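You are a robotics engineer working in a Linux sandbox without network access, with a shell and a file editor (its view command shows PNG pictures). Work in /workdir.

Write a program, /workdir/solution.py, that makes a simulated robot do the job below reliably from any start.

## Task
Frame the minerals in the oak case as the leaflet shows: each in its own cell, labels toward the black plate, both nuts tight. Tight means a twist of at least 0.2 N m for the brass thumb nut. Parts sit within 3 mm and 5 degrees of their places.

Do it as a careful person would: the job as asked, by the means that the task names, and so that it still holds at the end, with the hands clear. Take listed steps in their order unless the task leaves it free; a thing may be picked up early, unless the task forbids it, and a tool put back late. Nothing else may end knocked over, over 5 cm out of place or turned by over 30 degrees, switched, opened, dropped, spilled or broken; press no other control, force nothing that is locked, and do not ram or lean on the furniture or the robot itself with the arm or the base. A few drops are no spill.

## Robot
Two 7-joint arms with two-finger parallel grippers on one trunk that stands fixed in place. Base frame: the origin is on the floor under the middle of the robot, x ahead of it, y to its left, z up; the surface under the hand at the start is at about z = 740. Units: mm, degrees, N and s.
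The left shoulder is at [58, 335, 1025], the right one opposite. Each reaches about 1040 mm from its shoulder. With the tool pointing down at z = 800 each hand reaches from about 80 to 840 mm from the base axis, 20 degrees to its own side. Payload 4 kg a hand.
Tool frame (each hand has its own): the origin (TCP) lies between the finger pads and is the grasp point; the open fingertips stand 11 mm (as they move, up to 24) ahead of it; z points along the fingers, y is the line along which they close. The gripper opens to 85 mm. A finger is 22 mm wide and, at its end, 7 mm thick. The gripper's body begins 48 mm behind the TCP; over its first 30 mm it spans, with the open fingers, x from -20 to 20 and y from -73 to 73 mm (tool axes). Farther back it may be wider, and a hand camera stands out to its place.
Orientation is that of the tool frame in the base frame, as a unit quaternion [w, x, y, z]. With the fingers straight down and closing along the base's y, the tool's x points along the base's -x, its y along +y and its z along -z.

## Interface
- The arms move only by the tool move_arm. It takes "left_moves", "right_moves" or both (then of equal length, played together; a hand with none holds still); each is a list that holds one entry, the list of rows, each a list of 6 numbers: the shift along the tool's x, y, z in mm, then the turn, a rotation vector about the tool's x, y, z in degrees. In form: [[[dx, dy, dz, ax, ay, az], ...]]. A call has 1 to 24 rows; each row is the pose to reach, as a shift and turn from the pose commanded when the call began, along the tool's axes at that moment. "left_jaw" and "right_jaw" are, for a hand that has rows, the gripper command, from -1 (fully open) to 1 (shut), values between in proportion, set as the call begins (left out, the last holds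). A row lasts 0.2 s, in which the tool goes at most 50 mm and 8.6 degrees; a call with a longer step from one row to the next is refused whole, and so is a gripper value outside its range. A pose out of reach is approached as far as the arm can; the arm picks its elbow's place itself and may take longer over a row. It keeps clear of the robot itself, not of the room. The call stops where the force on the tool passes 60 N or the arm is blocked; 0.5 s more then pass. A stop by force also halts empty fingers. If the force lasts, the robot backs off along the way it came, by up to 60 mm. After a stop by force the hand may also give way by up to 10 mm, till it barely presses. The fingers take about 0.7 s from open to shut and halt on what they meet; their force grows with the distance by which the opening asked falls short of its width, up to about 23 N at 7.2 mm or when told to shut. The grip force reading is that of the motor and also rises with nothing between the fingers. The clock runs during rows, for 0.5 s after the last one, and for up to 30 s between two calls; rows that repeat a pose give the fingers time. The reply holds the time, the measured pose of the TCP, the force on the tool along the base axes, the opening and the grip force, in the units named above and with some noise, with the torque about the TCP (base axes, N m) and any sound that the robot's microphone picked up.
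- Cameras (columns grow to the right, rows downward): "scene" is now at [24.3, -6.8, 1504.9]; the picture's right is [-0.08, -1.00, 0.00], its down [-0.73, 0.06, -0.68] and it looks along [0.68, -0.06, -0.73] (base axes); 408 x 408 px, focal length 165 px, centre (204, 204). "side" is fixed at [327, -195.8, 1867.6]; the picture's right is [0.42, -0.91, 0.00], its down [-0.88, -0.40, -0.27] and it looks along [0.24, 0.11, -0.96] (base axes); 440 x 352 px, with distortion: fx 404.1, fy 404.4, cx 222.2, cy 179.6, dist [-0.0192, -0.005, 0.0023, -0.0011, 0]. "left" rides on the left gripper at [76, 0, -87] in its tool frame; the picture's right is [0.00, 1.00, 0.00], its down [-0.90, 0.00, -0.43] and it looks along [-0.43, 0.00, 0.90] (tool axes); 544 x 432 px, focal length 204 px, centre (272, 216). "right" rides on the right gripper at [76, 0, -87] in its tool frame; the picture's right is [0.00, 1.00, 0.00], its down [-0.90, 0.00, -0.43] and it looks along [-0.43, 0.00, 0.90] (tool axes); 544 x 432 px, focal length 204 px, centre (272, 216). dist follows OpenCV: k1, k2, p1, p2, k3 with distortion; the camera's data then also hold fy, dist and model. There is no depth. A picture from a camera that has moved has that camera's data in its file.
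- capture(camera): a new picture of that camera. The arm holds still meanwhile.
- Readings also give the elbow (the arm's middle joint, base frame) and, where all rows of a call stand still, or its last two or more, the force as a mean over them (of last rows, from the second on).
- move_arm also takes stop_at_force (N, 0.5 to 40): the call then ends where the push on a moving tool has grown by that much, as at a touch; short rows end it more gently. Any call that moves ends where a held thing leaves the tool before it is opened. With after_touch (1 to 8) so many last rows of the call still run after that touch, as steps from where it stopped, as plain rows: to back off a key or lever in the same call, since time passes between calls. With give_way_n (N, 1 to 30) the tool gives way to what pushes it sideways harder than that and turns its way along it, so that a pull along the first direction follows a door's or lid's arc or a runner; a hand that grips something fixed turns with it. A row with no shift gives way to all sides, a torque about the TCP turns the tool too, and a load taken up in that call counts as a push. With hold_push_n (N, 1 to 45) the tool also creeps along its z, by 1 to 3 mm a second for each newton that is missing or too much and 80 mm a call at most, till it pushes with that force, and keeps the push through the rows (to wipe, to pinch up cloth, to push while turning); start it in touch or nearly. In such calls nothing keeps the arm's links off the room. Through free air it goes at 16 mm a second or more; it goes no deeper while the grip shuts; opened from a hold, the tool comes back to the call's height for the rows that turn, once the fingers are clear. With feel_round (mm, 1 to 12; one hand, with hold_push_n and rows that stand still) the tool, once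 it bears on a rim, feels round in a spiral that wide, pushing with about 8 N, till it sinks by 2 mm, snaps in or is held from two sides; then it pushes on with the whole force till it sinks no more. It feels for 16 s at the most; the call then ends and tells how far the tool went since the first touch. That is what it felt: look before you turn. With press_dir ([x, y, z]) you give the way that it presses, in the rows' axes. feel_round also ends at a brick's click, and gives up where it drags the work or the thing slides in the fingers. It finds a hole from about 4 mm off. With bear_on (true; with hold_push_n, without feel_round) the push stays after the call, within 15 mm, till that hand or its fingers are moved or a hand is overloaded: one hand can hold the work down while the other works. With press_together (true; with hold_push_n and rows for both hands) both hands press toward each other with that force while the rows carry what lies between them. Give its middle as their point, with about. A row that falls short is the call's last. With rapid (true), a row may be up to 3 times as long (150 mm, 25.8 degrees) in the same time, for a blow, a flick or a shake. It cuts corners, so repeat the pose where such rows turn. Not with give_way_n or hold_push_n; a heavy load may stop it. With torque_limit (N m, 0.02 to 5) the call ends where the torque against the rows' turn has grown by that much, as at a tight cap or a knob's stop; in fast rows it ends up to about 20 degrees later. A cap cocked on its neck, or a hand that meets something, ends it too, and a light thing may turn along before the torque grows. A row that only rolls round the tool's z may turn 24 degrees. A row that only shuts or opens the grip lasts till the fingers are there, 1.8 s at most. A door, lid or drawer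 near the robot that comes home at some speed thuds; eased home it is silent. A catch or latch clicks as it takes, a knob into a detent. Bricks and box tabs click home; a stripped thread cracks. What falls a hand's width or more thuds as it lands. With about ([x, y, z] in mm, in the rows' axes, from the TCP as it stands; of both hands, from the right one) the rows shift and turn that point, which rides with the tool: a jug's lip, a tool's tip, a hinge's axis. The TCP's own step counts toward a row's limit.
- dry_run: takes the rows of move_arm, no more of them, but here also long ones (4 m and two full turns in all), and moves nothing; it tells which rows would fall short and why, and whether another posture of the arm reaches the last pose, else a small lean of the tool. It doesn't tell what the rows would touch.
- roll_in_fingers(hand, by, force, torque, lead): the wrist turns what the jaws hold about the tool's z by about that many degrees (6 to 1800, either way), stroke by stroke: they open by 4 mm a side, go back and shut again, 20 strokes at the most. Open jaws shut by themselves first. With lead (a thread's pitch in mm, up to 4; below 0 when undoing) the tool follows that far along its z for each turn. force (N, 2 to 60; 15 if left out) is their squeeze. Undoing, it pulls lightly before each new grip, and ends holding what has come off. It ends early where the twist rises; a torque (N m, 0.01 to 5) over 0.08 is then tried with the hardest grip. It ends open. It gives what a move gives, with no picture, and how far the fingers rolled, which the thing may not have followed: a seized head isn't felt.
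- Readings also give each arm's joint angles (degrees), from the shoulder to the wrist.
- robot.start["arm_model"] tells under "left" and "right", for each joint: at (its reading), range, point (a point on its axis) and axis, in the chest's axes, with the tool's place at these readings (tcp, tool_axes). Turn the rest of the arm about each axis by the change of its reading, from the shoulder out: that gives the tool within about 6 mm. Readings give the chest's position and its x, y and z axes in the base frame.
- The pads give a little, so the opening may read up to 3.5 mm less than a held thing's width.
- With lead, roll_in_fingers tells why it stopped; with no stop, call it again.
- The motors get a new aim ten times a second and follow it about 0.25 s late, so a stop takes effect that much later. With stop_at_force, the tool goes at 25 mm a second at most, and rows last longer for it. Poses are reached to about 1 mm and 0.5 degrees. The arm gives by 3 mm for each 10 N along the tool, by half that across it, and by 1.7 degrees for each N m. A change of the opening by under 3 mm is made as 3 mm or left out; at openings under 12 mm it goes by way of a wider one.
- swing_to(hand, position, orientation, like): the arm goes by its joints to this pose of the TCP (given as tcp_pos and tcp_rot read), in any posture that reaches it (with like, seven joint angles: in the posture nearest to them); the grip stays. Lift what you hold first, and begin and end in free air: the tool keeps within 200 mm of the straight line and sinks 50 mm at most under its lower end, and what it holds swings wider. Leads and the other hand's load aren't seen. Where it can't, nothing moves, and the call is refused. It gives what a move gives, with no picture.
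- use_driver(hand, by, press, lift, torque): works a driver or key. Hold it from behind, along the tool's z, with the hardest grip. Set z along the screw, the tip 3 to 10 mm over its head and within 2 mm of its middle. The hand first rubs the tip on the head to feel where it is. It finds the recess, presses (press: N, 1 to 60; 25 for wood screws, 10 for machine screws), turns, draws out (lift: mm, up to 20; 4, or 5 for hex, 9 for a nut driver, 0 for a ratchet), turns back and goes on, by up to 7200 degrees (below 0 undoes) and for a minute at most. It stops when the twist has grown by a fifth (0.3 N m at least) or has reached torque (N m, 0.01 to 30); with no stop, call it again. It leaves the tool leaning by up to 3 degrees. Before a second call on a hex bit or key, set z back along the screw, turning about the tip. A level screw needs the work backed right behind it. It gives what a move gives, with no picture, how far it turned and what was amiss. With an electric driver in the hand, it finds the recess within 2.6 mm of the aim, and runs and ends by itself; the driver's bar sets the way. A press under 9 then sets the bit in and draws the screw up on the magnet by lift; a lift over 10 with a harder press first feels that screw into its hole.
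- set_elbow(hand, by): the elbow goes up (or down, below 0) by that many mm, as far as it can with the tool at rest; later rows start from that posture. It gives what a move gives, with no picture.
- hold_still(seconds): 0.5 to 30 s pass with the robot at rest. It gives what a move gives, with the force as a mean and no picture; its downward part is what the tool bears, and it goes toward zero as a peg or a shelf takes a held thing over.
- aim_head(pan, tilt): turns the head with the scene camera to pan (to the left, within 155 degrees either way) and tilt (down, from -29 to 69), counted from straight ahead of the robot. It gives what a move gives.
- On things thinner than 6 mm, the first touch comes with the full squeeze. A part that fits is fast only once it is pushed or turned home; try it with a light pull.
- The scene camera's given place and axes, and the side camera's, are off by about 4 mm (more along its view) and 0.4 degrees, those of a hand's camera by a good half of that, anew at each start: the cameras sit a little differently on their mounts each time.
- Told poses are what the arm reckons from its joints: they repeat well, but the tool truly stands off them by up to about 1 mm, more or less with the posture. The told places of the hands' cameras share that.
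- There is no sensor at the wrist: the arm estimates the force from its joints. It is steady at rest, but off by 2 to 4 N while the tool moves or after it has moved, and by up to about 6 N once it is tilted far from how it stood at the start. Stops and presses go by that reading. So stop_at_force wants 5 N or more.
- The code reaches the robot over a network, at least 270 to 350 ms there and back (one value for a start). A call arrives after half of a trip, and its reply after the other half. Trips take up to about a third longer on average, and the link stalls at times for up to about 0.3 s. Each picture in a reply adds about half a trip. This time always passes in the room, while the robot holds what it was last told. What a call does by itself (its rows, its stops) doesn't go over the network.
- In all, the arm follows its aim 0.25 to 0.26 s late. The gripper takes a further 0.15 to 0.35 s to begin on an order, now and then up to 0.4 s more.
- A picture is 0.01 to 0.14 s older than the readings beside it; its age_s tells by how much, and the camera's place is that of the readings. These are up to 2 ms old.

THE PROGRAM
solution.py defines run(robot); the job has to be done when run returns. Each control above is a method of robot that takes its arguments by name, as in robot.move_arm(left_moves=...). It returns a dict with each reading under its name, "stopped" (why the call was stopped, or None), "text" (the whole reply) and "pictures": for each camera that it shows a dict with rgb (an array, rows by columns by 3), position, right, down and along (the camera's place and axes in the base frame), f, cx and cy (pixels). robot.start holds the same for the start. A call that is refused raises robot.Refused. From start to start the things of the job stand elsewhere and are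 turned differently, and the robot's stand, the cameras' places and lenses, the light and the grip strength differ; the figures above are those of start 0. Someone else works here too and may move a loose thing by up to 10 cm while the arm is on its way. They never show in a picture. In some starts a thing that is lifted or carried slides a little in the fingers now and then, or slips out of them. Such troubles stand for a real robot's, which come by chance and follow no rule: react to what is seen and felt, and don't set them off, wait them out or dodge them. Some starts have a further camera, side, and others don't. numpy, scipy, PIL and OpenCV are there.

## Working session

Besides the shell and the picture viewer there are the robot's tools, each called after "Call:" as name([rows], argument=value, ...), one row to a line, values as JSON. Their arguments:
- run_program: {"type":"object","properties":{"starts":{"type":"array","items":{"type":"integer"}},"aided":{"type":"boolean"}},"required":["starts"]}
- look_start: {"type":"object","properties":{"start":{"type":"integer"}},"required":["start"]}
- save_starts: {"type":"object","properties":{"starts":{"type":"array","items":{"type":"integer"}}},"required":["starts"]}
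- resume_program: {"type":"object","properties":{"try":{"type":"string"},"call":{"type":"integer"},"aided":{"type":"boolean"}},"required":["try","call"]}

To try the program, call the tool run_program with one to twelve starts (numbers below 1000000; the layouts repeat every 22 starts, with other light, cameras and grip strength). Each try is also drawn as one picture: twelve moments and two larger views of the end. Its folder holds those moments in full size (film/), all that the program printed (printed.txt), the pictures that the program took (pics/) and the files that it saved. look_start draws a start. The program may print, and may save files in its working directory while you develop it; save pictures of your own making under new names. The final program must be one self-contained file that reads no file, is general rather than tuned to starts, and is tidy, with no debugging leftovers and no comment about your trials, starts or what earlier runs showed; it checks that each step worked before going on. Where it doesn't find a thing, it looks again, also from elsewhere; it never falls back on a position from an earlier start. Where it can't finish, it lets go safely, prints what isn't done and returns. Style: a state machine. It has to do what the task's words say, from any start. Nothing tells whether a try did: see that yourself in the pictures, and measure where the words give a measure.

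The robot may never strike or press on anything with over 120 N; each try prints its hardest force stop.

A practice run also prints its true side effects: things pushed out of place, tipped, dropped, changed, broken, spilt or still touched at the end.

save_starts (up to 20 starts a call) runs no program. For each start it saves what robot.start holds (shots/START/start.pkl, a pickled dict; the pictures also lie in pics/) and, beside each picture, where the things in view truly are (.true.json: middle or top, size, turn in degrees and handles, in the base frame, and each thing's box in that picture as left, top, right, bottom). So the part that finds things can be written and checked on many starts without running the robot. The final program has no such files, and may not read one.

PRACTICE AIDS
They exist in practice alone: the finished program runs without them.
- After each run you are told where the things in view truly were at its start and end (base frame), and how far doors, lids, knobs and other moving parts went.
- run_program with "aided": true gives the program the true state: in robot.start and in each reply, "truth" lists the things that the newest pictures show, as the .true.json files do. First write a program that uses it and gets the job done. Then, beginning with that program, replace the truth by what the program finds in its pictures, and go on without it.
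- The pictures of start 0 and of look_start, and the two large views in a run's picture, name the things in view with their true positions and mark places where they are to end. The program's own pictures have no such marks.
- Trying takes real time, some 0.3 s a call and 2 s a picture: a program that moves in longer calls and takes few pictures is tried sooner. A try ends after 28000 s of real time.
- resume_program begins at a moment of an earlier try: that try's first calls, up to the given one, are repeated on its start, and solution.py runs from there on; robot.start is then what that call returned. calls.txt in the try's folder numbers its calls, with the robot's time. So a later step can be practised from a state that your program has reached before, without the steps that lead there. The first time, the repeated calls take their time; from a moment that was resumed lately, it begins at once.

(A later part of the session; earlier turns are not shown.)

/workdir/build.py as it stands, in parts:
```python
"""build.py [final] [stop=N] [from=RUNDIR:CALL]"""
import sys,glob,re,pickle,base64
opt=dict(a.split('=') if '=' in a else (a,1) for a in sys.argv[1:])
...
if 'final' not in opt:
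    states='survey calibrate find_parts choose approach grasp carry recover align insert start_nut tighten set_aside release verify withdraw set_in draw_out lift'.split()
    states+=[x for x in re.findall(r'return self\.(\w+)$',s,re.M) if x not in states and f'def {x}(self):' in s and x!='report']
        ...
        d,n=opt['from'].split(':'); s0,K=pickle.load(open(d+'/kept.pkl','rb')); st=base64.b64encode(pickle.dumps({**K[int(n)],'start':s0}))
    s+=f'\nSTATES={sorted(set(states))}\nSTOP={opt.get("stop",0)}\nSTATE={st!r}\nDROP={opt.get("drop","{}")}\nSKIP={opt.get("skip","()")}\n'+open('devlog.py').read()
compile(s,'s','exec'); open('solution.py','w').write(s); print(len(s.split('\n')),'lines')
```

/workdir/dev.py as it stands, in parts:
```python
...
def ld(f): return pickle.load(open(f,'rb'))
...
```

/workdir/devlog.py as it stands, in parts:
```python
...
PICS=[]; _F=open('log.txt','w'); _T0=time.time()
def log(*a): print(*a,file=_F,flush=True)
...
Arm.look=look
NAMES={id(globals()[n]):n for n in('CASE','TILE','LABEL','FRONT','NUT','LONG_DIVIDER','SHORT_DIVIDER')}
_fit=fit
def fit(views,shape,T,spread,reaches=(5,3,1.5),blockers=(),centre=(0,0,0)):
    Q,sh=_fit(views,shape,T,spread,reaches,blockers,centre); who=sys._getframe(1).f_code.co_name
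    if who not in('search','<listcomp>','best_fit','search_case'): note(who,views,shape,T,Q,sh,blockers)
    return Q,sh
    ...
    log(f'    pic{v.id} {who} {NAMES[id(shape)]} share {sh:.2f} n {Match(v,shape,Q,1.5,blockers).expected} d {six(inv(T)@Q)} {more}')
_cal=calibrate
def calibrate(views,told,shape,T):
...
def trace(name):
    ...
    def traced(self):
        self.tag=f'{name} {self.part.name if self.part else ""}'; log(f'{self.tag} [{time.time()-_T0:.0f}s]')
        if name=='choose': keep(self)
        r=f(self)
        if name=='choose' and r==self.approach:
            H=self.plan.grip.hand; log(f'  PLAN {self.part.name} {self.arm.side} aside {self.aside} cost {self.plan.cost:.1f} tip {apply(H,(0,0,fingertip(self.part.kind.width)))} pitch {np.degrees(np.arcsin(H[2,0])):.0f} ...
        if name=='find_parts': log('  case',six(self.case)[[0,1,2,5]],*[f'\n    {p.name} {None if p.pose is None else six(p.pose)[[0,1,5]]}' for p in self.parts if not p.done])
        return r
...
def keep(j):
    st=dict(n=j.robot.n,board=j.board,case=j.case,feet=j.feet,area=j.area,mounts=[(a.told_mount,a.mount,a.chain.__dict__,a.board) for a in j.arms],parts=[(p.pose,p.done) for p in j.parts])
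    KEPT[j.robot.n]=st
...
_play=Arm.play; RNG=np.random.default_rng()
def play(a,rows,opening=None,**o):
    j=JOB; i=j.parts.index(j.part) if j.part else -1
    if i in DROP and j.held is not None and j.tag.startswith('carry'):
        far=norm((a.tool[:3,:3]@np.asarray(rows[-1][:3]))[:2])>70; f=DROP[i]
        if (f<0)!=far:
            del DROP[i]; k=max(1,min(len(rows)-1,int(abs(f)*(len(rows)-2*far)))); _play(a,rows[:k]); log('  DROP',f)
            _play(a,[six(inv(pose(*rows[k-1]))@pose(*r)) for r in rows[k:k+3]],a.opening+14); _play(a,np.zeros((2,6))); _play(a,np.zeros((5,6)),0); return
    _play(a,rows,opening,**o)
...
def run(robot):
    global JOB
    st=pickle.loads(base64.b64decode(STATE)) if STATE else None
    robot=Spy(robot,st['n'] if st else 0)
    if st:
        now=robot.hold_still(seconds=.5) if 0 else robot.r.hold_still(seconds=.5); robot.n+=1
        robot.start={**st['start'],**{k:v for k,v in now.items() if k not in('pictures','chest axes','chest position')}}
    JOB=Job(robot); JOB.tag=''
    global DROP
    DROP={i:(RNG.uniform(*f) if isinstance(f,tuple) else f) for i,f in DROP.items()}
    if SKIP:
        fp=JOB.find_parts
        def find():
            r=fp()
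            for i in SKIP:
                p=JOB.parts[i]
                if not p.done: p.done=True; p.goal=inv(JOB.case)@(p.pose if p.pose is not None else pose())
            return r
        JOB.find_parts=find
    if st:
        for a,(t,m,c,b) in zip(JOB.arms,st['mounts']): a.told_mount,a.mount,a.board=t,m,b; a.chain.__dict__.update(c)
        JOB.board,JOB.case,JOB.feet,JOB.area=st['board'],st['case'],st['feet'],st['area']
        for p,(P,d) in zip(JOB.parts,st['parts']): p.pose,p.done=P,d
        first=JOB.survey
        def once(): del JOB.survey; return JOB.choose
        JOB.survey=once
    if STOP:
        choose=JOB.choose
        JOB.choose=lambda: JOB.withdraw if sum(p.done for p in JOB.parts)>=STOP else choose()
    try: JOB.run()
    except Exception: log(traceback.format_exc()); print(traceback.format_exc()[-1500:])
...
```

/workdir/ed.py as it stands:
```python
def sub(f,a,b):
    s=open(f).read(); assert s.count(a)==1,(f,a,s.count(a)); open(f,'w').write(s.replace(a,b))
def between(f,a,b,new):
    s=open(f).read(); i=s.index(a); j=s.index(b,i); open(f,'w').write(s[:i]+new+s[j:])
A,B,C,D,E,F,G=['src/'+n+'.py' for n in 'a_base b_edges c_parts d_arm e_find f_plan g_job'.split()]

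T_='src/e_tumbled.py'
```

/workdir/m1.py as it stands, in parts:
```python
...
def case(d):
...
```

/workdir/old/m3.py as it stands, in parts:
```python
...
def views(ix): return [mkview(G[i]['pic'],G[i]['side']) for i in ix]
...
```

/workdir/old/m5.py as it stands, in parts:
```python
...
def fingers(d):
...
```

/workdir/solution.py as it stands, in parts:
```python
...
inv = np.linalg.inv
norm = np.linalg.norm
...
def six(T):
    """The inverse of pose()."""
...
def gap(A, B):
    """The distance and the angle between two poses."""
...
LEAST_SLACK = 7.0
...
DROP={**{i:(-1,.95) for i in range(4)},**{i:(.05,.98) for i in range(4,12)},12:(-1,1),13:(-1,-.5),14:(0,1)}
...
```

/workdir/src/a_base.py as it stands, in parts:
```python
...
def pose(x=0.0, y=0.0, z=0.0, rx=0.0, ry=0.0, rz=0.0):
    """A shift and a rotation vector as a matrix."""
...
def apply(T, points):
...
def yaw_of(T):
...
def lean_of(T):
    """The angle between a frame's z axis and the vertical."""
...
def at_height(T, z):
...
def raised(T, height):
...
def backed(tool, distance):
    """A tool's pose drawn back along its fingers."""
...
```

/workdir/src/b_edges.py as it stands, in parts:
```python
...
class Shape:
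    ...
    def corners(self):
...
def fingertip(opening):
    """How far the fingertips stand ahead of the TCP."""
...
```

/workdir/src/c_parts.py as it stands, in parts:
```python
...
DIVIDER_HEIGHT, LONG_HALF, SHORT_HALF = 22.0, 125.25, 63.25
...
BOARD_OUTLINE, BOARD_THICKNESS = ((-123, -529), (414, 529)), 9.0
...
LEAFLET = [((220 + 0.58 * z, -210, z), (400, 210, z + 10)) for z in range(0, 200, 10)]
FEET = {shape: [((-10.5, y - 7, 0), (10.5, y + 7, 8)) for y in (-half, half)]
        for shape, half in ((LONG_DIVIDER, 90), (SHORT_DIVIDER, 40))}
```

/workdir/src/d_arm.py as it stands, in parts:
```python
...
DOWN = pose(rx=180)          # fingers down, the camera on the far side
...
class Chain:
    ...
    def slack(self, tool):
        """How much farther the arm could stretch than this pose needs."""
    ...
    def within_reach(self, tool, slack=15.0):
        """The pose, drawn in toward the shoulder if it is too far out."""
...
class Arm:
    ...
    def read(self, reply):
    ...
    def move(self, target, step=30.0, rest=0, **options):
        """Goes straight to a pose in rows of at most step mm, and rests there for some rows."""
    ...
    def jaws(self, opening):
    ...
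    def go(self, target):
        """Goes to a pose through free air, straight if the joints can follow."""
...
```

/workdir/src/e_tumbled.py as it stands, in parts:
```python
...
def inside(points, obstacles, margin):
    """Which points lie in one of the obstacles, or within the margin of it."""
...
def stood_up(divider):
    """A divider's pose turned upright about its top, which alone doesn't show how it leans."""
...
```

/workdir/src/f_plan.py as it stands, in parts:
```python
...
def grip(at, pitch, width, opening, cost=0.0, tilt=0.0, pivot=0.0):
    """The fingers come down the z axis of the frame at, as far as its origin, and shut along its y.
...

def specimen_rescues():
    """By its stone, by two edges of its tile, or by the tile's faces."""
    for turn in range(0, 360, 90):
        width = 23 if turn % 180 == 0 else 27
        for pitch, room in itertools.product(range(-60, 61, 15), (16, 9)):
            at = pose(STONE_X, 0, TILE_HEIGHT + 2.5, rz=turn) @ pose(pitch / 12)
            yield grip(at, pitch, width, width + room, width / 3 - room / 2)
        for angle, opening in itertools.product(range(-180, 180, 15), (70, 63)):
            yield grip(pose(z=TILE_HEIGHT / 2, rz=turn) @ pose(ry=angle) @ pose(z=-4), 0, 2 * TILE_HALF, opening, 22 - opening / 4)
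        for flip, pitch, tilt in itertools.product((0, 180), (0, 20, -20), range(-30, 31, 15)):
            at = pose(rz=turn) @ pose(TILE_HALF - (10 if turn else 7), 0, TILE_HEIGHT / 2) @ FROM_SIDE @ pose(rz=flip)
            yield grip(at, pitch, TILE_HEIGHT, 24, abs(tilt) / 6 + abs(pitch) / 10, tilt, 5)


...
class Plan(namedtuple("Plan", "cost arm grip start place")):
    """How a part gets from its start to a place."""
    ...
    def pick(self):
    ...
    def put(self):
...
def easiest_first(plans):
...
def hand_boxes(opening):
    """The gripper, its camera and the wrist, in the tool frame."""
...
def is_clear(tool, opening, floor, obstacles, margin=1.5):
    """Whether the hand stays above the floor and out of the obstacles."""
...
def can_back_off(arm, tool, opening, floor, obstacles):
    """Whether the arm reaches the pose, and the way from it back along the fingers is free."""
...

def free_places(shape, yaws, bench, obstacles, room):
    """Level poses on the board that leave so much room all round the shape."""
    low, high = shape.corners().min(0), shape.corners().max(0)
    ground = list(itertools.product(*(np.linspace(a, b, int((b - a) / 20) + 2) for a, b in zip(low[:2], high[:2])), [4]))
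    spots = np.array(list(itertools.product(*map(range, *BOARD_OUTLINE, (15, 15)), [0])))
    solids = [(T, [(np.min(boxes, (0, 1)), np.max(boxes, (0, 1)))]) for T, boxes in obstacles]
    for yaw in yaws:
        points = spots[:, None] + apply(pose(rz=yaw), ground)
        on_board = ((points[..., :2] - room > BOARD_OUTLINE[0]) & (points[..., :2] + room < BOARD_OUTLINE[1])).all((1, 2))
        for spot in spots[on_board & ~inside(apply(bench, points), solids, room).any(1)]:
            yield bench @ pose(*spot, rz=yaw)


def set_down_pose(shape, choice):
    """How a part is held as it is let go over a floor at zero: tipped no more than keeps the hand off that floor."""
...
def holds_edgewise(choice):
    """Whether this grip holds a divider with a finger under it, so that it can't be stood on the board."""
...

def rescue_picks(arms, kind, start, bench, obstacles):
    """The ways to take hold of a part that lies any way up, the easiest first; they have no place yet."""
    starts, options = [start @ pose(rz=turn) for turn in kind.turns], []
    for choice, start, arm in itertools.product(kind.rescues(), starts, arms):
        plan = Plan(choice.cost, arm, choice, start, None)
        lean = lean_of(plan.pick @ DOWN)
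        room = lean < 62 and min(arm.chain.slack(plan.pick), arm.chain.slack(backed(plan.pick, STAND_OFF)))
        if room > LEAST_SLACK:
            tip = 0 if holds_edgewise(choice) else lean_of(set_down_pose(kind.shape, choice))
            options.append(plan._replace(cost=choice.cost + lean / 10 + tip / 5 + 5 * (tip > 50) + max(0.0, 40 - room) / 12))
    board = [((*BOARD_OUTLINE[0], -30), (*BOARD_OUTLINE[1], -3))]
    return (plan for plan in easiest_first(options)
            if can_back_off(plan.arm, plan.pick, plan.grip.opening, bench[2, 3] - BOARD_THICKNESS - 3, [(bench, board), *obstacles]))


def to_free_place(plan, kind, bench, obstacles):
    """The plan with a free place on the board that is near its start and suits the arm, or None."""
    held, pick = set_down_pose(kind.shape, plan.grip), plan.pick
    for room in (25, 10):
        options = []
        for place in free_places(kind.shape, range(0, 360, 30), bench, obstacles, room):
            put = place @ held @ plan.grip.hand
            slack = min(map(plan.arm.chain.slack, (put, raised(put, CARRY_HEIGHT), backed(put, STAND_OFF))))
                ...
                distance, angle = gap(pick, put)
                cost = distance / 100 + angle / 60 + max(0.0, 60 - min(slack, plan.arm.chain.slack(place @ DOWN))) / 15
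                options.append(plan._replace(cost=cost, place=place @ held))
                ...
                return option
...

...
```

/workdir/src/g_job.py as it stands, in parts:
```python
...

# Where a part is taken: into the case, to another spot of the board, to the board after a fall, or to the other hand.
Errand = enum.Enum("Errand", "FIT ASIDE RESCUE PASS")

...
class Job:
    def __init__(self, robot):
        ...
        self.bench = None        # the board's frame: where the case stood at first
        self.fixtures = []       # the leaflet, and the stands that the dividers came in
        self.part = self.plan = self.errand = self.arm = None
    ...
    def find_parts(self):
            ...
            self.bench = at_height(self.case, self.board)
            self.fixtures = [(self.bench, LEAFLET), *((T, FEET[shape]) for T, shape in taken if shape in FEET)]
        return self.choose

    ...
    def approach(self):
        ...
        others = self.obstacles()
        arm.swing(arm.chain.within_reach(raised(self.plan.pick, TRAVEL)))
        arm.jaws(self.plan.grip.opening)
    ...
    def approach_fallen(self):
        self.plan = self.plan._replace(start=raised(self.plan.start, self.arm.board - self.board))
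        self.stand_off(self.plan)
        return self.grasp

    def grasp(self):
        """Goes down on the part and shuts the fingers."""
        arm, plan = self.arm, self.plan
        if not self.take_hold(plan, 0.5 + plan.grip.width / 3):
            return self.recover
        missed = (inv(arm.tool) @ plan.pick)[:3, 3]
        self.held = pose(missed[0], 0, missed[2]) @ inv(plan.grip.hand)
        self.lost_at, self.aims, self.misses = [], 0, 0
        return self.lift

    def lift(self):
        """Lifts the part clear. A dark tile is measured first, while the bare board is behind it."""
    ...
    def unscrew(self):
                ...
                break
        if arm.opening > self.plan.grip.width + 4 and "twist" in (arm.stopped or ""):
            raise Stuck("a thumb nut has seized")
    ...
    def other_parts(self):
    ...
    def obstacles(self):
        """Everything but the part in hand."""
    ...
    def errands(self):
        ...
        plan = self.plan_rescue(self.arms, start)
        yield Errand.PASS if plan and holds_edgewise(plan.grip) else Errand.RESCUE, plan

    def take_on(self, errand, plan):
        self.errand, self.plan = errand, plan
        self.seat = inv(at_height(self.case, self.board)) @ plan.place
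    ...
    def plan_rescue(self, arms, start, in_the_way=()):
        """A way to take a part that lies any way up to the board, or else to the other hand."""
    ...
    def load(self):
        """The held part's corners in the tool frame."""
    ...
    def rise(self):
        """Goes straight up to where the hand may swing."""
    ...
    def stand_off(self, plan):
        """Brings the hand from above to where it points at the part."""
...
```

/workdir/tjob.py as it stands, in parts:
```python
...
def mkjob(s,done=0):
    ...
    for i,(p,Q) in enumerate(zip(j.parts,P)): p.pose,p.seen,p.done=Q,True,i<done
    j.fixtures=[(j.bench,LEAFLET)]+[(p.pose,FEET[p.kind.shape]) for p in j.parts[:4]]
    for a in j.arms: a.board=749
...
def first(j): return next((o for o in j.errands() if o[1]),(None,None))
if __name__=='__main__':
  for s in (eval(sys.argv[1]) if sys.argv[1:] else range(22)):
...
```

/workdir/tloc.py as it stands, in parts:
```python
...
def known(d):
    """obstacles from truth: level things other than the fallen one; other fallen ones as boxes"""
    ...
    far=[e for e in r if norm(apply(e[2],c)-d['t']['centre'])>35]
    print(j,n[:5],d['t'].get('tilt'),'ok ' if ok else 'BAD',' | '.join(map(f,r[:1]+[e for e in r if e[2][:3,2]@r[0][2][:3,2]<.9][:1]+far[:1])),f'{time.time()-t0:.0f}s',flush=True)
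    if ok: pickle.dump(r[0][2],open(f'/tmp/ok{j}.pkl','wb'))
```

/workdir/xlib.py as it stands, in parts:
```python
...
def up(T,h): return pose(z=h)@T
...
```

View /workdir/v/a.png

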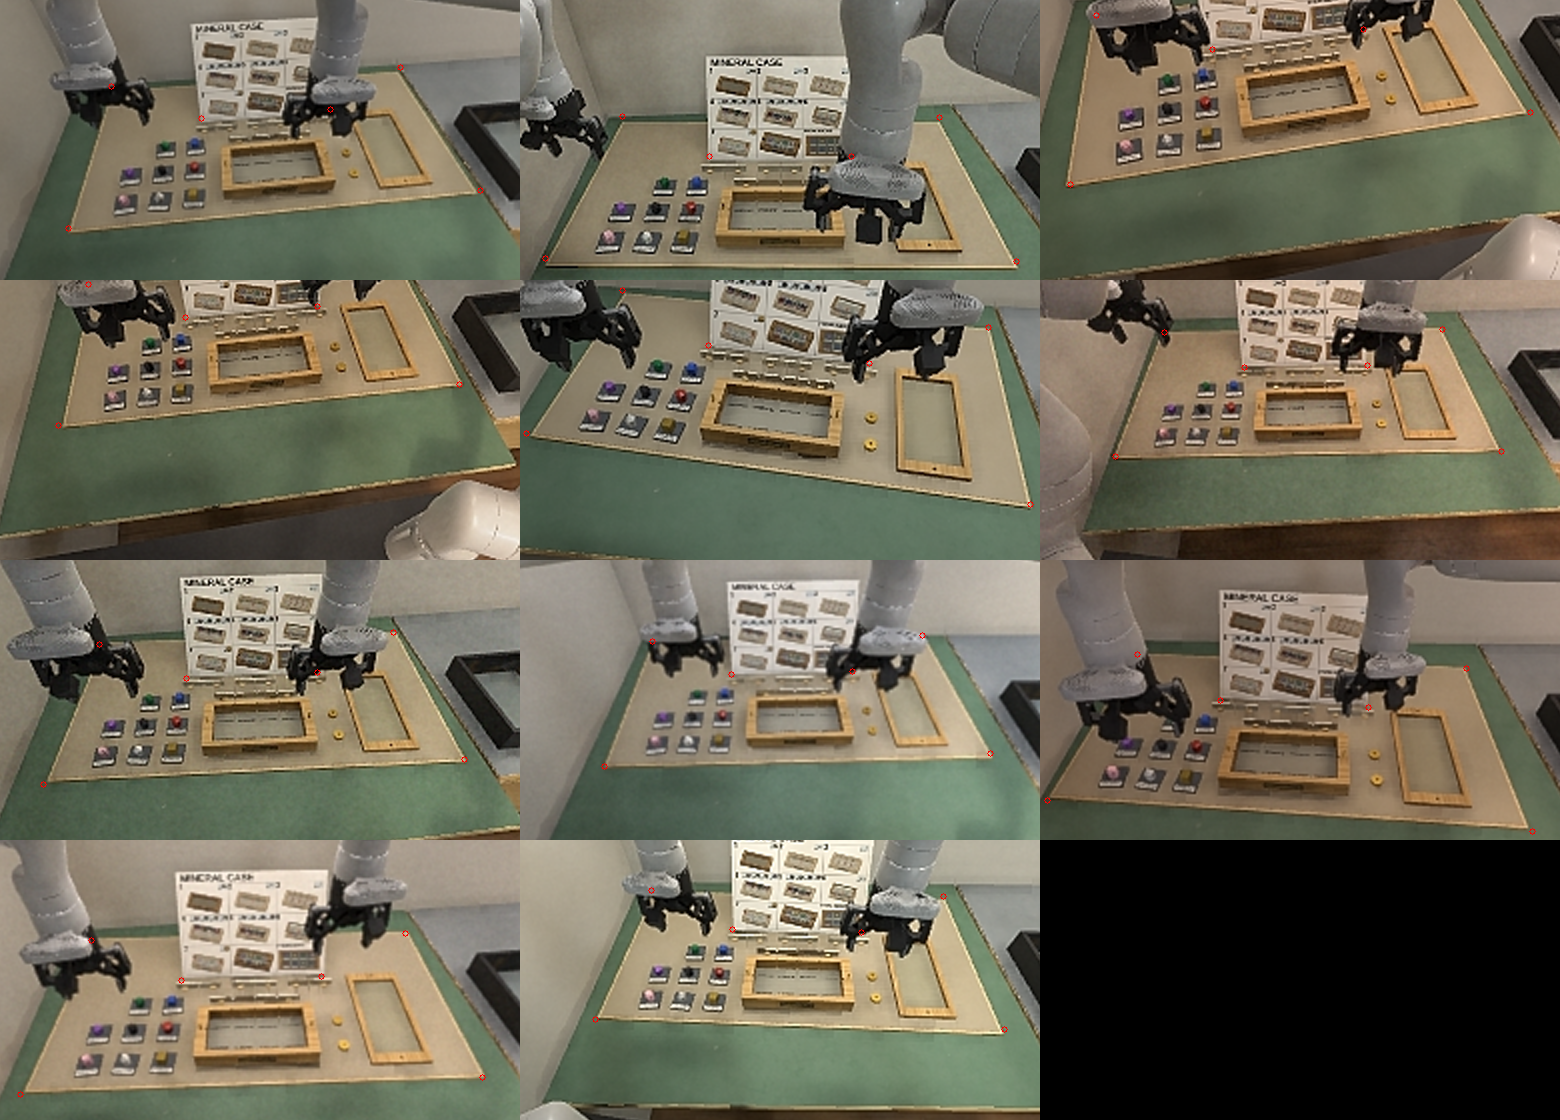

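```bash
cd /workdir; python - <<'E'
from ed import *
sub(C,'''FEET = {''','''BESIDE_BOARD = [((-200, y, 0), (500, y + 400, 600)) for y in (-980, 580)]
FEET = {''')
sub(G,'''            self.fixtures = [(self.bench, LEAFLET), *((T, FEET[shape]) for T, shape in taken if shape in FEET)]
''','''            self.fixtures = [(self.bench, LEAFLET), *((self.bench, [box]) for box in BESIDE_BOARD),
                             *((T, [box]) for T, shape in taken for box in FEET.get(shape, ()))]
''')
sub(G,"# the leaflet, and the stands that the dividers came in","# the leaflet, what may be beside the board, and the stands that the dividers came in")
sub('tjob.py',"j.fixtures=[(j.bench,LEAFLET)]+[(p.pose,FEET[p.kind.shape]) for p in j.parts[:4]]","j.fixtures=[(j.bench,LEAFLET)]+[(j.bench,[b]) for b in BESIDE_BOARD]+[(p.pose,[b]) for p in j.parts[:4] for b in FEET[p.kind.shape]]")
E
mkdir -p okp; cp /tmp/ok*.pkl okp/
cat > tres.py <<'E'
from tjob import *
import tloc
def dr(j,e,pl):
    if pl is None: return 'NONE'
    g=pl.grip; tp=apply(g.hand,(0,0,fingertip(g.width))).round().astype(int)
    return f"{e.name[:4]} {pl.arm.side[0]} w{g.width:.0f}/{g.opening:.0f} at{tp} t{gap(np.eye(4),g.tilt)[1]:.0f} lean {lean_of(pl.pick@DOWN):.0f}>{lean_of(pl.put@DOWN):.0f} tip {lean_of(pl.place):.0f} to {apply(inv(j.case),pl.place[:3,3]).round().astype(int)}".replace('[ ','[').replace('  ',' ')
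def chain(j):
    e,pl=first(j); s=dr(j,e,pl)
    if e is Errand.PASS:
        s+=' | '+dr(j,Errand.RESCUE,j.plan_rescue([a for a in j.arms if a is not pl.arm],pl.place,[(pl.put,hand_boxes(pl.grip.opening)+[[-8],[8]])]))
    return s
if __name__=='__main__':
  for i in eval(sys.argv[1]):
    dd=tloc.D[i]
    if not os.path.exists(f'okp/ok{i}.pkl'): continue
    T=ld(f'okp/ok{i}.pkl'); j=mkjob(int(dd['run'].split('start')[1])%22); obs,j.board=tloc.known(dd); j.case=j.bench=at_height(obs[0][0],j.board)
    obs+=[(j.bench,[b]) for b in BESIDE_BOARD]
    j.obstacles=lambda:obs; j.part=next(p for p in j.parts if p.name==dd['name']); 
    if 'div' in dd['name'] and lean_of(T)<25: T=stood_up(T)
    j.part.pose=T; t0=time.time()
    print(i,dd['name'][:5],f'{lean_of(T):.0f}',apply(inv(j.case)@T,(0,0,8)).round().astype(int),chain(j),f'{time.time()-t0:.0f}s',flush=True)
E
export OMP_NUM_THREADS=1; (python tres.py "range(0,53,2)" >/tmp/a.txt 2>&1 & python tres.py "range(1,53,2)" > /tmp/b.txt 2>&1; wait); sort -n /tmp/a.txt /tmp/b.txt
```

```text
0 long  2 [128   0  12] RESC r w4/32 at[0 0 5] t0 lean 2>0 tip 0 to [132 -469  0] 2s
1 long  0 [68  1 55] RESC r w4/32 at[0 0 5] t0 lean 0>0 tip 0 to [ 72 -469  0] 2s
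2 short 0 [ 180 -160    9] FIT r w4/18 at[ 0 -17  8] t0 lean 25>25 tip 0 to [ 0 -62  6] 0s
3 short 127 [214  -2   9] NONE 11s
4 short 109 [103 106   6] NONE 12s
5 ameth 131 [-20  80  26] RESC r w8/24 at[0 18 4] t15 lean 26>65 tip 25 to [267 -454  16] 1s
6 pyrit 43 [22 62 28] RESC l w23/39 at[6 0 16] t0 lean 13>30 tip 0 to [-63 206  0] 1s
7 malac 40 [ 88 210  23] RESC r w23/39 at[4 0 10] t0 lean 40>0 tip 0 to [-63 206  0] 1s
8 rose  43 [-45 279  23] RESC r w23/39 at[4 0 10] t0 lean 43>0 tip 0 to [-63 221  0] 1s
9 jaspe 67 [-34  73  33] RESC r w55/63 at[0 -3 2] t0 lean 7>50 tip 10 to [-63 416  8] 1s
10 lapis 73 [26 94 56] RESC l w8/24 at[-18  0  4] t0 lean 41>65 tip 25 to [177 281 16] 1s
11 long  108 [107   0   6] NONE 18s
12 short 88 [26 -7 33] PASS r w22/34 at[-6 35 11] t0 lean 24>90 tip 0 to [-68 132 160] | RESC l w4/32 at[ 0 -20  5] t0 lean 0>0 tip 0 to [132 386  0] 2s
13 short 0 [180  -1   8] FIT r w4/18 at[ 0 -17  8] t0 lean 25>25 tip 0 to [ 0 -62  6] 0s
14 ameth 1 [ 34 126  54] RESC r w23/39 at[4 0 10] t0 lean 1>0 tip 0 to [117 -214  0] 1s
15 pyrit 126 [ 6 23 27] RESC r w8/24 at[0 18 4] t0 lean 36>65 tip 25 to [-63 206 16] 1s
16 malac 124 [146 168  22] RESC r w8/24 at[24 0 4] t15 lean 27>65 tip 25 to [-63 206 15] 1s
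17 rose  65 [21 65 33] RESC r w27/43 at[4 -2 16] t0 lean 35>30 tip 0 to [117 -214  0] 1s
18 jaspe 4 [-24  86  15] RESC r w23/39 at[4 0 10] t0 lean 4>0 tip 0 to [-18 206  0] 1s
19 lapis 8 [-45  25  58] RESC r w23/39 at[4 0 10] t0 lean 8>0 tip 0 to [-48 206  0] 1s
20 calci 1 [-52 124  54] RESC r w23/39 at[4 0 10] t0 lean 1>0 tip 0 to [-48 206  0] 1s
21 obsid 1 [ 10 198   8] FIT r w23/38 at[4 0 11] t0 lean 5>5 tip 0 to [-31 -93  6] 0s
22 glaze 0 [  61 -341    7] FIT r w14/30 at[67 0 9] t0 lean 20>20 tip 0 to [0 0 46] 0s
23 thumb 3 [ -36 -215    9] FIT r w26/44 at[0 0 4] t0 lean 0>0 tip 0 to [ 0 136 60] 0s
24 thumb 88 [  22 -167   14] RESC r w26/42 at[3 2 13] t0 lean 47>70 tip 65 to [ 27 -469  10] 3s
25 long  0 [125   0   8] FIT r w4/18 at[0 0 6] t0 lean 15>15 tip 0 to [0 0 6] 0s
26 short 117 [ 211 -160    8] NONE 10s
27 short 106 [163   0   7] PASS r w22/34 at[-2 -50 11] t0 lean 16>90 tip 0 to [-72 68 160] | RESC l w4/32 at[0 0 5] t0 lean 0>0 tip 0 to [147 371  0] 3s
28 short 0 [146 131   8] FIT l w4/18 at[ 0 -17  8] t0 lean 25>25 tip 0 to [ 0 -62  6] 0s
29 ameth 129 [ 23 379  21] RESC l w8/24 at[20 0 4] t30 lean 9>65 tip 25 to [72 476 15] 1s
30 pyrit 117 [-27  28  30] RESC l w8/24 at[0 18 4] t0 lean 27>65 tip 25 to [207 431 16] 1s
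31 malac 103 [ 61 216  27] RESC r w8/24 at[20 0 4] t0 lean 13>65 tip 25 to [-63 221 15] 1s
32 rose  118 [ -2 176  24] RESC l w8/24 at[ 0 -18  4] t0 lean 28>65 tip 25 to [192 356 16] 1s
33 jaspe 51 [ 19 175  27] RESC r w55/70 at[0 -3 1] t0 lean 6>40 tip 5 to [-48 221  5] 1s
34 lapis 120 [100 150  23] RESC l w55/70 at[3 0 6] t0 lean 1>70 tip 50 to [177 371 21] 2s
35 calci 55 [-30 -21  31] RESC r w23/39 at[6 0 16] t0 lean 25>30 tip 0 to [117 -214  0] 1s
36 obsid 1 [-11  86  14] RESC r w27/43 at[4 0 10] t0 lean 1>0 tip 0 to [-63 206  0] 1s
37 glaze 19 [  41 -119   65] RESC r w14/30 at[67 0 5] t0 lean 19>0 tip 0 to [ 57 -334  0] 5s
38 long  0 [65  2 54] RESC r w4/32 at[0 0 5] t0 lean 0>0 tip 0 to [ 57 -454  0] 2s
39 short 0 [ 180 -160    8] FIT r w4/18 at[ 0 -17  8] t0 lean 25>25 tip 0 to [ 0 -62  6] 0s
40 short 89 [103  82   3] NONE 6s
41 short 0 [ 180 -160    8] FIT r w4/18 at[ 0 -17  8] t0 lean 25>25 tip 0 to [ 0 -62  6] 0s
42 ameth 9 [-19 355  14] RESC l w23/39 at[4 0 10] t0 lean 9>0 tip 0 to [27 416  0] 1s
43 pyrit 33 [-26 136  67] RESC r w23/39 at[4 0 10] t0 lean 33>0 tip 0 to [-63 206  0] 1s
44 malac 114 [ 67 228  25] RESC l w8/24 at[20 0 4] t0 lean 24>65 tip 25 to [72 476 15] 2s
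45 rose  1 [ 9  9 14] RESC r w23/39 at[4 0 10] t0 lean 1>0 tip 0 to [117 -214  0] 1s
46 jaspe 127 [-19 209  22] RESC l w8/24 at[0 18 4] t15 lean 22>65 tip 25 to [27 221 16] 1s
48 calci 2 [-70 213   8] FIT l w23/38 at[4 0 10] t0 lean 0>0 tip 0 to [-31 -31  6] 0s
49 obsid 1 [-24 -74  14] RESC r w23/39 at[4 0 10] t0 lean 1>0 tip 0 to [117 -214  0] 1s
50 glaze 0 [  61 -341    8] FIT r w14/30 at[-67  0  9] t0 lean 20>20 tip 0 to [0 0 46] 0s
51 thumb 2 [ -35 -215    8] FIT r w26/44 at[0 0 4] t0 lean 0>0 tip 0 to [ 0 136 60] 0s
52 thumb 2 [  29 -182    9] FIT r w26/44 at[0 0 4] t0 lean 0>0 tip 0 to [ 0 136 60] 0s
```

```bash
cd /workdir; python - <<'E'
from ed import *
sub(F,'''def specimen_rescues():''','''def divider_presses():
    """Both fingertips on the upper face of a lying divider."""
    for turn, pitch, aside in itertools.product((0, 180), range(-60, 61, 15), (0, 6, -6)):
        edge = 11 * np.sign(pitch) * np.cos(np.radians(pitch))
        at = pose(2, 0, DIVIDER_HEIGHT / 2, ry=90) @ pose(rz=turn) @ pose(edge + aside)
        yield grip(at, pitch, 36, 36, abs(aside) / 6)


def specimen_rescues():''')
between(F,'def rescue_picks','def to_free_place','''def ways_to_reach(arms, grips, starts, bench, obstacles):
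    """The plans, the easiest first and with no place yet, that bring a hand to a part that lies any way up."""
    options = []
    for choice, start, arm in itertools.product(grips, starts, arms):
        plan = Plan(choice.cost, arm, choice, start, None)
        lean = lean_of(plan.pick @ DOWN)
        room = lean < 62 and min(arm.chain.slack(plan.pick), arm.chain.slack(backed(plan.pick, STAND_OFF)))
        if room > LEAST_SLACK:
            options.append(plan._replace(cost=choice.cost + lean / 10 + max(0.0, 40 - room) / 12 - room / 1000))
    board = (bench, [((*BOARD_OUTLINE[0], -30), (*BOARD_OUTLINE[1], -3))])
    return (plan for plan in easiest_first(options)
            if can_back_off(plan.arm, plan.pick, plan.grip.opening, bench[2, 3] - BOARD_THICKNESS - 3, [board, *obstacles]))


def rescue_picks(arms, kind, start, bench, obstacles):
    """The ways to take hold of a fallen part; those that can set it down upright come first."""
    grips = []
    for choice in kind.rescues():
        tip = 0 if kind.shape in FEET else lean_of(set_down_pose(kind.shape, choice))
        grips.append(choice._replace(cost=choice.cost + tip / 5 + 5 * (tip > 45)))
    return ways_to_reach(arms, grips, [start @ pose(rz=turn) for turn in kind.turns], bench, obstacles)


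def drag_plan(arms, kind, start, bench, obstacles):
    """The way to slide a lying divider to where it can be gripped, or else to where it has more room; or None."""
    outline = apply(start, kind.tumbled[-1].rows[::3, :3])
    roomy = [choice._replace(opening=choice.opening + 6) for choice in kind.rescues()
             if holds_edgewise(choice) and choice.opening > 30 and np.allclose(choice.tilt, np.eye(4))]
    flat = pose(*apply(start, DIVIDER_HEIGHT / 2 * Z)[:2], apply(start, kind.shape.corners())[:, 2].min() + 3,
                rz=yaw_of(start @ pose(rz=90)) - 90) @ pose(ry=-90) @ pose(z=-DIVIDER_HEIGHT / 2)
    presses, options = list(ways_to_reach(arms, divider_presses(), [start], bench, obstacles)), []
    for heading in (yaw_of(flat @ pose(rz=90)), yaw_of(flat @ pose(rz=-90)), *(yaw_of(bench) + np.arange(0, 360, 45))):
        plans = presses
        for distance in range(12, 360, 12):
            shift = pose(*apply(pose(rz=heading), distance * X))
            points, lying = apply(shift, outline), shift @ flat
            plans = [plan for plan in plans if plan.arm.chain.slack(shift @ plan.pick) > LEAST_SLACK
                     and is_clear(shift @ plan.pick, plan.grip.opening, 0, obstacles)]
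            if not plans or inside(points, obstacles, -1.5).any() or not on_board(apply(inv(bench), points)).all():
                break
            grippable = any(ways_to_reach(arms, roomy, [lying], bench, obstacles))
            room = sum(1 - inside(points, obstacles, margin).mean() for margin in (5, 15, 30))
            reach = min(40, max(arm.chain.slack(pose(*lying[:3, 3]) @ DOWN) for arm in arms))
            options.append(plans[0]._replace(place=shift @ start, cost=plans[0].cost + distance / 20 - 50 * grippable - 10 * room - reach / 5))
    return next(iter(easiest_first(options)), None)


''')
sub(F,'''        on_board = ((points[..., :2] - room > BOARD_OUTLINE[0]) & (points[..., :2] + room < BOARD_OUTLINE[1])).all((1, 2))
        for spot in spots[on_board & ~inside''','''        for spot in spots[on_board(points, room).all(1) & ~inside''')
sub(F,'''def free_places(''','''def on_board(points, room=0.0):
    """Which points, given in the board's frame, lie over it with so much room to its edges."""
    return ((points[..., :2] - room > BOARD_OUTLINE[0]) & (points[..., :2] + room < BOARD_OUTLINE[1])).all(-1)


def free_places(''')
sub(F,"itertools.product(*map(range, *BOARD_OUTLINE, (15, 15)), [0])","itertools.product(range(-105, 181, 15), range(-495, 496, 15), [0])")
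sub(F,"cost = distance / 100 + angle / 60","cost = (distance + gap(place, bench)[0]) / 120 + angle / 60")
sub(G,'''# Where a part is taken: into the case, to another spot of the board, to the board after a fall, or to the other hand.
Errand = enum.Enum("Errand", "FIT ASIDE RESCUE PASS")''','''# A part is fitted into the case or set aside on the board. After a fall it is rescued to the board,
# passed to the other hand, or dragged to where there is room for the fingers.
Errand = enum.Enum("Errand", "FIT ASIDE RESCUE PASS DRAG")''')
sub(G,'''else Errand.RESCUE, plan
''','''else Errand.RESCUE, plan
        if part.kind.shape in FEET:
            yield Errand.DRAG, drag_plan(self.arms, part.kind, start, self.bench, self.obstacles())
''')
sub(G,'''        self.stand_off(self.plan)
        return self.grasp
''','''        self.stand_off(self.plan)
        return self.drag if self.errand is Errand.DRAG else self.grasp

    def drag(self):
        """Slides a lying divider along under the fingertips."""
        arm, plan = self.arm, self.plan
        way = (plan.place - plan.start)[:2, 3]
        arm.move(raised(plan.pick, 3), step=8, stop_at_force=8)
        arm.move(raised(plan.pick, -6), step=3, stop_at_force=6)
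        arm.move(pose(*way) @ arm.tool, step=max(3, norm(way) / 20), rest=2, hold_push_n=10, press_dir=(-arm.tool[2, :3]).tolist())
        self.rise()
        self.part.pose, self.lost_at = plan.place, []
        return self.seek
''')
s=open('devlog.py').read()
s=s.replace("'LONG_DIVIDER','SHORT_DIVIDER')}","'LONG_DIVIDER','SHORT_DIVIDER','LYING_LONG','LYING_SHORT','TUMBLED_TILE','TUMBLED_NUT')}")
s=s.replace("'best_fit','search_case')","'best_fit','search_case','locate','<genexpr>')")
s=s.replace("if name=='choose' and r==self.approach:","if name in('choose','hand_over','draw_out') and r.__name__ in('approach','approach_fallen','carry'):")
s=s.replace("aside {self.aside} cost","aside {self.errand.name} w {self.plan.grip.width}/{self.plan.grip.opening} cost").replace("self.part.kind.width","self.plan.grip.width").replace("self.pick()","self.plan.pick")
s=s.replace("tilt {six(self.plan.grip.tilt)[4]:.0f} yaw","tilt {gap(pose(),self.plan.grip.tilt)[1]:.0f} lean {lean_of(self.plan.pick@DOWN):.0f}>{lean_of(self.plan.put@DOWN):.0f} to {six(inv(self.case)@self.plan.place).round()} yaw")
s=s.replace("{None if p.pose is None else","{None if not p.seen else")
s=s.replace("_cal=calibrate",'''_loc=locate
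def locate(views,shapes,spot,obs):
    r=_loc(views,shapes,spot,obs); T=[t for v in views for t in PICS[v.id]['truth'] or [] if JOB.part.name.split()[-1][:4] in t['name'] and JOB.part.name[:4] in t['name']]
    PICS[views[0].id]['locate']=(spot,obs,[(m,sh,Q,NAMES[id(s)]) for m,sh,Q,s in r[:6]],JOB.other_parts())
    for m,sh,Q,s in r[:2]:
        more=''
        if T:
            c=apply(Q,(0,0,T[0]['size'][2]/2)); t=min(T,key=lambda t:norm(t['centre']-c)); more=f"TRUE err {c-t['centre']} tilt {t.get('tilt')}"
        log(f'    pic{views[0].id} locate {NAMES[id(s)]} merit {m:.0f} share {sh:.2f} at {(inv(JOB.case)@Q)[:3,3].round()} lean {lean_of(Q):.0f} {more}')
    for m,sh,Q,s in r[:1]:
        for v in views: PICS[v.id]['fits'].append((NAMES[id(s)],Q,Q,sh,list(obs),'locate'))
    return r
_cal=calibrate''')
s=s.replace("feet=j.feet,area=j.area","feet=j.fixtures,area=j.bench,lost=j.lost_at").replace("[(p.pose,p.done) for","[(p.pose,p.done,p.seen) for").replace("JOB.feet,JOB.area=","JOB.fixtures,JOB.bench=").replace("for p,(P,d) in zip(JOB.parts,st['parts']): p.pose,p.done=P,d","JOB.lost_at=st['lost']\n        for p,(P,d,sn) in zip(JOB.parts,st['parts']): p.pose,p.done,p.seen=P,d,sn")
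s=s.replace("    if i in DROP and j.held is not None and j.tag.startswith('carry'):\n","""    if i in LAY and j.held is not None and j.tag.startswith('carry'):
        x,y,z,yaw,roll=LAY.pop(i); a.move(a.chain.within_reach(raised(a.tool,70)),step=15); T=j.case@pose(x,y,z,rz=yaw)@pose(ry=roll)
        T=max([T@pose(rz=t)@inv(j.held) for t in j.part.kind.turns],key=lambda T:min(30,a.chain.slack(T))-gap(T,a.tool)[1]/30)
        a.go(a.chain.within_reach(raised(T,max(0,110-z)))); a.move(T,step=12,stop_at_force=8); log('  DROP lay')
        a.jaws(a.opening+30); _play(a,np.zeros((3,6))); a.move(backed(a.tool,45),step=12); a.jaws(0); return
    if i in DROP and j.held is not None and j.tag.startswith('carry'):
""")
s=s.replace("    global DROP\n","    global DROP,LAY\n    if isinstance(LAY,list): LAY=LAY[int(__import__('os').getcwd()[-1] in '13579') if 0 else int(round(robot.start['pictures']['scene']['position'][2]*10))%len(LAY)]\n")
open('devlog.py','w').write(s)
sub('build.py','''\\nSKIP=''','''\\nLAY={opt.get("lay","{}")}\\nSKIP=''')
sub('build.py','draw_out lift','draw_out lift seek approach_fallen drag hand_over unscrew tick_off')
E
export OMP_NUM_THREADS=1; (python tres.py "3,4,11,12" >/tmp/a.txt 2>&1 & python tres.py "26,27,40,5,24,37,0" > /tmp/b.txt 2>&1; wait); sort -n /tmp/a.txt /tmp/b.txt; python - <<'E'
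import pickle
print({s:int(round(pickle.load(open(f'/workdir/shots/{s}/start.pkl','rb'))['pictures']['scene']['position'][2]*10))%2 for s in range(22)})
E
```

```text
0 long  2 [128   0  12] RESC r w4/32 at[0 0 5] t0 lean 2>0 tip 0 to [ 60 -465  0] 2s
3 short 127 [214  -2   9] DRAG l w36/36 at[2 0 11] t0 lean 37>37 tip 127 to [221 322 14] 32s
4 short 109 [103 106   6] DRAG l w36/36 at[8 0 15] t0 lean 11>11 tip 109 to [128 91  9] 27s
5 ameth 131 [-20  80  26] RESC r w8/24 at[0 18 4] t15 lean 26>65 tip 25 to [120 435 16] 1s
11 long  108 [107   0   6] DRAG r w36/36 at[2 0 11] t0 lean 18>18 tip 108 to [127  0  9] 65s
12 short 88 [26 -7 33] PASS r w22/34 at[-6 35 11] t0 lean 24>90 tip 0 to [-68 132 160] | RESC l w4/32 at[ 0 -20  5] t0 lean 0>0 tip 0 to [150 375  0] 2s
24 thumb 88 [  22 -167   14] RESC r w26/42 at[3 1 13] t0 lean 47>70 tip 65 to [-60 195 10] 2s
26 short 117 [ 211 -160    8] DRAG r w36/36 at[2 0 11] t0 lean 27>27 tip 117 to [218 188 12] 28s
27 short 106 [163   0   7] PASS r w22/34 at[-2 -50 11] t0 lean 16>90 tip 0 to [-72 68 160] | RESC l w4/32 at[0 0 5] t0 lean 0>0 tip 0 to [150 375  0] 2s
37 glaze 19 [  41 -119   65] RESC r w14/30 at[67 0 5] t0 lean 19>0 tip 0 to [ 60 -330  0] 3s
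40 short 89 [103  82   3] DRAG l w36/36 at[5 0 -6] t0 lean 14>14 tip 89 to [108 96  2] 9s
{0: 1, 1: 0, 2: 1, 3: 1, 4: 0, 5: 1, 6: 1, 7: 0, 8: 0, 9: 0, 10: 1, 11: 0, 12: 0, 13: 1, 14: 0, 15: 1, 16: 0, 17: 0, 18: 1, 19: 0, 20: 0, 21: 0}
```

```bash
cd /workdir; python build.py stop=1 'lay=[{0:(105,0,3,0,-20)},{0:(0,0,49,40,25)}]'
```

```text
2024 lines
```

Call:
run_program(starts=[3,4], aided=true)

```text
start 3: the program ran to its end; ended at 60 s after 18 calls; force stops 0; side effects: none; picture: runs/035_start3/film.png
truly, at the start (base frame, mm): oak specimen case middle [560.0, -52.0, 784.0], turned -86.0 degrees; long divider middle [685.0, -42.0, 760.0], turned -86.0 degrees; short divider middle [727.0, 122.0, 760.0], turned -86.0 degrees; short divider middle [740.0, -38.0, 760.0], turned -86.0 degrees; short divider middle [752.0, -197.0, 760.0], turned -86.0 degrees; amethyst specimen middle [552.0, 350.0, 767.0], turned -83.0 degrees; pyrite specimen middle [478.0, 168.0, 766.0], turned -90.0 degrees; malachite specimen middle [647.0, 269.0, 766.0], turned -84.0 degrees; rose quartz specimen middle [465.0, 343.0, 767.0], turned -81.0 degrees; jasper specimen middle [566.0, 175.0, 766.0], turned -88.0 degrees; lapis specimen middle [654.0, 181.0, 766.0], turned -82.0 degrees; calcite specimen middle [471.0, 256.0, 767.0], turned -91.0 degrees; obsidian specimen middle [559.0, 262.0, 767.0], turned -85.0 degrees; glazed oak front middle [647.0, -391.0, 756.0], turned 4.0 degrees; brass thumb nut middle [542.0, -269.0, 756.0], turned -86.0 degrees; brass thumb nut middle [617.0, -263.0, 756.0], turned -86.0 degrees
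truly, at the end (base frame, mm): oak specimen case middle [560.0, -52.0, 784.0], turned -86.0 degrees; long divider middle [685.0, -42.0, 760.0], turned -86.0 degrees; short divider middle [727.0, 122.0, 760.0], turned -86.0 degrees; short divider middle [740.0, -38.0, 760.0], turned -86.0 degrees; short divider middle [752.0, -197.0, 760.0], turned -86.0 degrees; amethyst specimen middle [552.0, 350.0, 767.0], turned -83.0 degrees; pyrite specimen middle [478.0, 168.0, 766.0], turned -90.0 degrees; malachite specimen middle [647.0, 269.0, 766.0], turned -84.0 degrees; rose quartz specimen middle [465.0, 343.0, 767.0], turned -81.0 degrees; jasper specimen middle [566.0, 175.0, 766.0], turned -88.0 degrees; lapis specimen middle [654.0, 181.0, 766.0], turned -82.0 degrees; calcite specimen middle [471.0, 256.0, 767.0], turned -91.0 degrees; obsidian specimen middle [559.0, 262.0, 767.0], turned -85.0 degrees; glazed oak front middle [647.0, -391.0, 756.0], turned 4.0 degrees; brass thumb nut middle [542.0, -269.0, 756.0], turned -86.0 degrees; brass thumb nut middle [617.0, -263.0, 756.0], turned -86.0 degrees
Traceback (most recent call last):
  File "solution.py", line 2015, in run
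    try: JOB.run()
         ~~~~~~~^^
  File "solution.py", line 1281, in run
    state = state()
  File "solution.py", line 1958, in traced
    r=f(self)
  File "solution.py", line 1305, in survey
    if not self.lost_at and not self.search_case([view for _, view in self.views]):
                                ~~~~~~~~~~~~~~~~^^^^^^^^^^^^^^^^^^^^^^^^^^^^^^^^^^
  File "solution.py", line 1836, in search_case
    (_, T), = guesses(views, shape, self.board + height, 180, 1, area)
              ~~~~~~~^^^^^^^^^^^^^^^^^^^^^^^^^^^^^^^^^^^^^^^^^^^^^^^^^
  File "solution.py", line 684, in guesses
    edges = edge_map(views, board + points[0, 2], tint, area)
  File "solution.py", line 673, in edge_map
    weight = cv2.resize(weight.astype(np.float32), level.shape[::-1])[..., None]
                                                   ^^^^^
NameError: name 'level' is not defined. Did you mean: 'eval'?

calls 18, pictures 8, 64 s real, tries [0, 0, 0, 0, 0, 0, 0, 0, 0, 0, 0, 0, 0, 0, 0] surveys 1

start 4: the program ran to its end; ended at 60 s after 18 calls; force stops 0; side effects: none; picture: runs/035_start4/film.png
truly, at the start (base frame, mm): oak specimen case middle [546.0, -133.0, 784.0], turned -91.0 degrees; long divider middle [671.0, -135.0, 760.0], turned -91.0 degrees; short divider middle [729.0, 24.0, 760.0], turned -91.0 degrees; short divider middle [726.0, -136.0, 760.0], turned -91.0 degrees; short divider middle [723.0, -296.0, 760.0], turned -91.0 degrees; amethyst specimen middle [576.0, 267.0, 767.0], turned -88.0 degrees; pyrite specimen middle [485.0, 93.0, 766.0], turned -95.0 degrees; malachite specimen middle [662.0, 178.0, 766.0], turned -89.0 degrees; rose quartz specimen middle [488.0, 269.0, 767.0], turned -86.0 degrees; jasper specimen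 middle [573.0, 91.0, 766.0], turned -93.0 degrees; lapis specimen middle [661.0, 90.0, 766.0], turned -87.0 degrees; calcite specimen middle [486.0, 181.0, 767.0], turned -96.0 degrees; obsidian specimen middle [574.0, 179.0, 767.0], turned -90.0 degrees; glazed oak front middle [600.0, -479.0, 756.0], turned -1.0 degrees; brass thumb nut middle [507.0, -348.0, 756.0], turned -91.0 degrees; brass thumb nut middle [582.0, -349.0, 756.0], turned -91.0 degrees
truly, at the end (base frame, mm): oak specimen case middle [546.0, -133.0, 784.0], turned -91.0 degrees; long divider middle [671.0, -135.0, 760.0], turned -91.0 degrees; short divider middle [729.0, 24.0, 760.0], turned -91.0 degrees; short divider middle [726.0, -136.0, 760.0], turned -91.0 degrees; short divider middle [723.0, -296.0, 760.0], turned -91.0 degrees; amethyst specimen middle [576.0, 267.0, 767.0], turned -88.0 degrees; pyrite specimen middle [485.0, 93.0, 766.0], turned -95.0 degrees; malachite specimen middle [662.0, 178.0, 766.0], turned -89.0 degrees; rose quartz specimen middle [488.0, 269.0, 767.0], turned -86.0 degrees; jasper specimen middle [573.0, 91.0, 766.0], turned -93.0 degrees; lapis specimen middle [661.0, 90.0, 766.0], turned -87.0 degrees; calcite specimen middle [486.0, 181.0, 767.0], turned -96.0 degrees; obsidian specimen middle [574.0, 179.0, 767.0], turned -90.0 degrees; glazed oak front middle [600.0, -479.0, 756.0], turned -1.0 degrees; brass thumb nut middle [507.0, -348.0, 756.0], turned -91.0 degrees; brass thumb nut middle [582.0, -349.0, 756.0], turned -91.0 degrees
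Traceback (most recent call last):
  File "solution.py", line 2015, in run
    try: JOB.run()
         ~~~~~~~^^
  File "solution.py", line 1281, in run
    state = state()
  File "solution.py", line 1958, in traced
    r=f(self)
  File "solution.py", line 1305, in survey
    if not self.lost_at and not self.search_case([view for _, view in self.views]):
                                ~~~~~~~~~~~~~~~~^^^^^^^^^^^^^^^^^^^^^^^^^^^^^^^^^^
  File "solution.py", line 1836, in search_case
    (_, T), = guesses(views, shape, self.board + height, 180, 1, area)
              ~~~~~~~^^^^^^^^^^^^^^^^^^^^^^^^^^^^^^^^^^^^^^^^^^^^^^^^^
  File "solution.py", line 684, in guesses
    edges = edge_map(views, board + points[0, 2], tint, area)
  File "solution.py", line 673, in edge_map
    weight = cv2.resize(weight.astype(np.float32), level.shape[::-1])[..., None]
                                                   ^^^^^
NameError: name 'level' is not defined. Did you mean: 'eval'?

calls 18, pictures 8, 69 s real, tries [0, 0, 0, 0, 0, 0, 0, 0, 0, 0, 0, 0, 0, 0, 0] surveys 1
```

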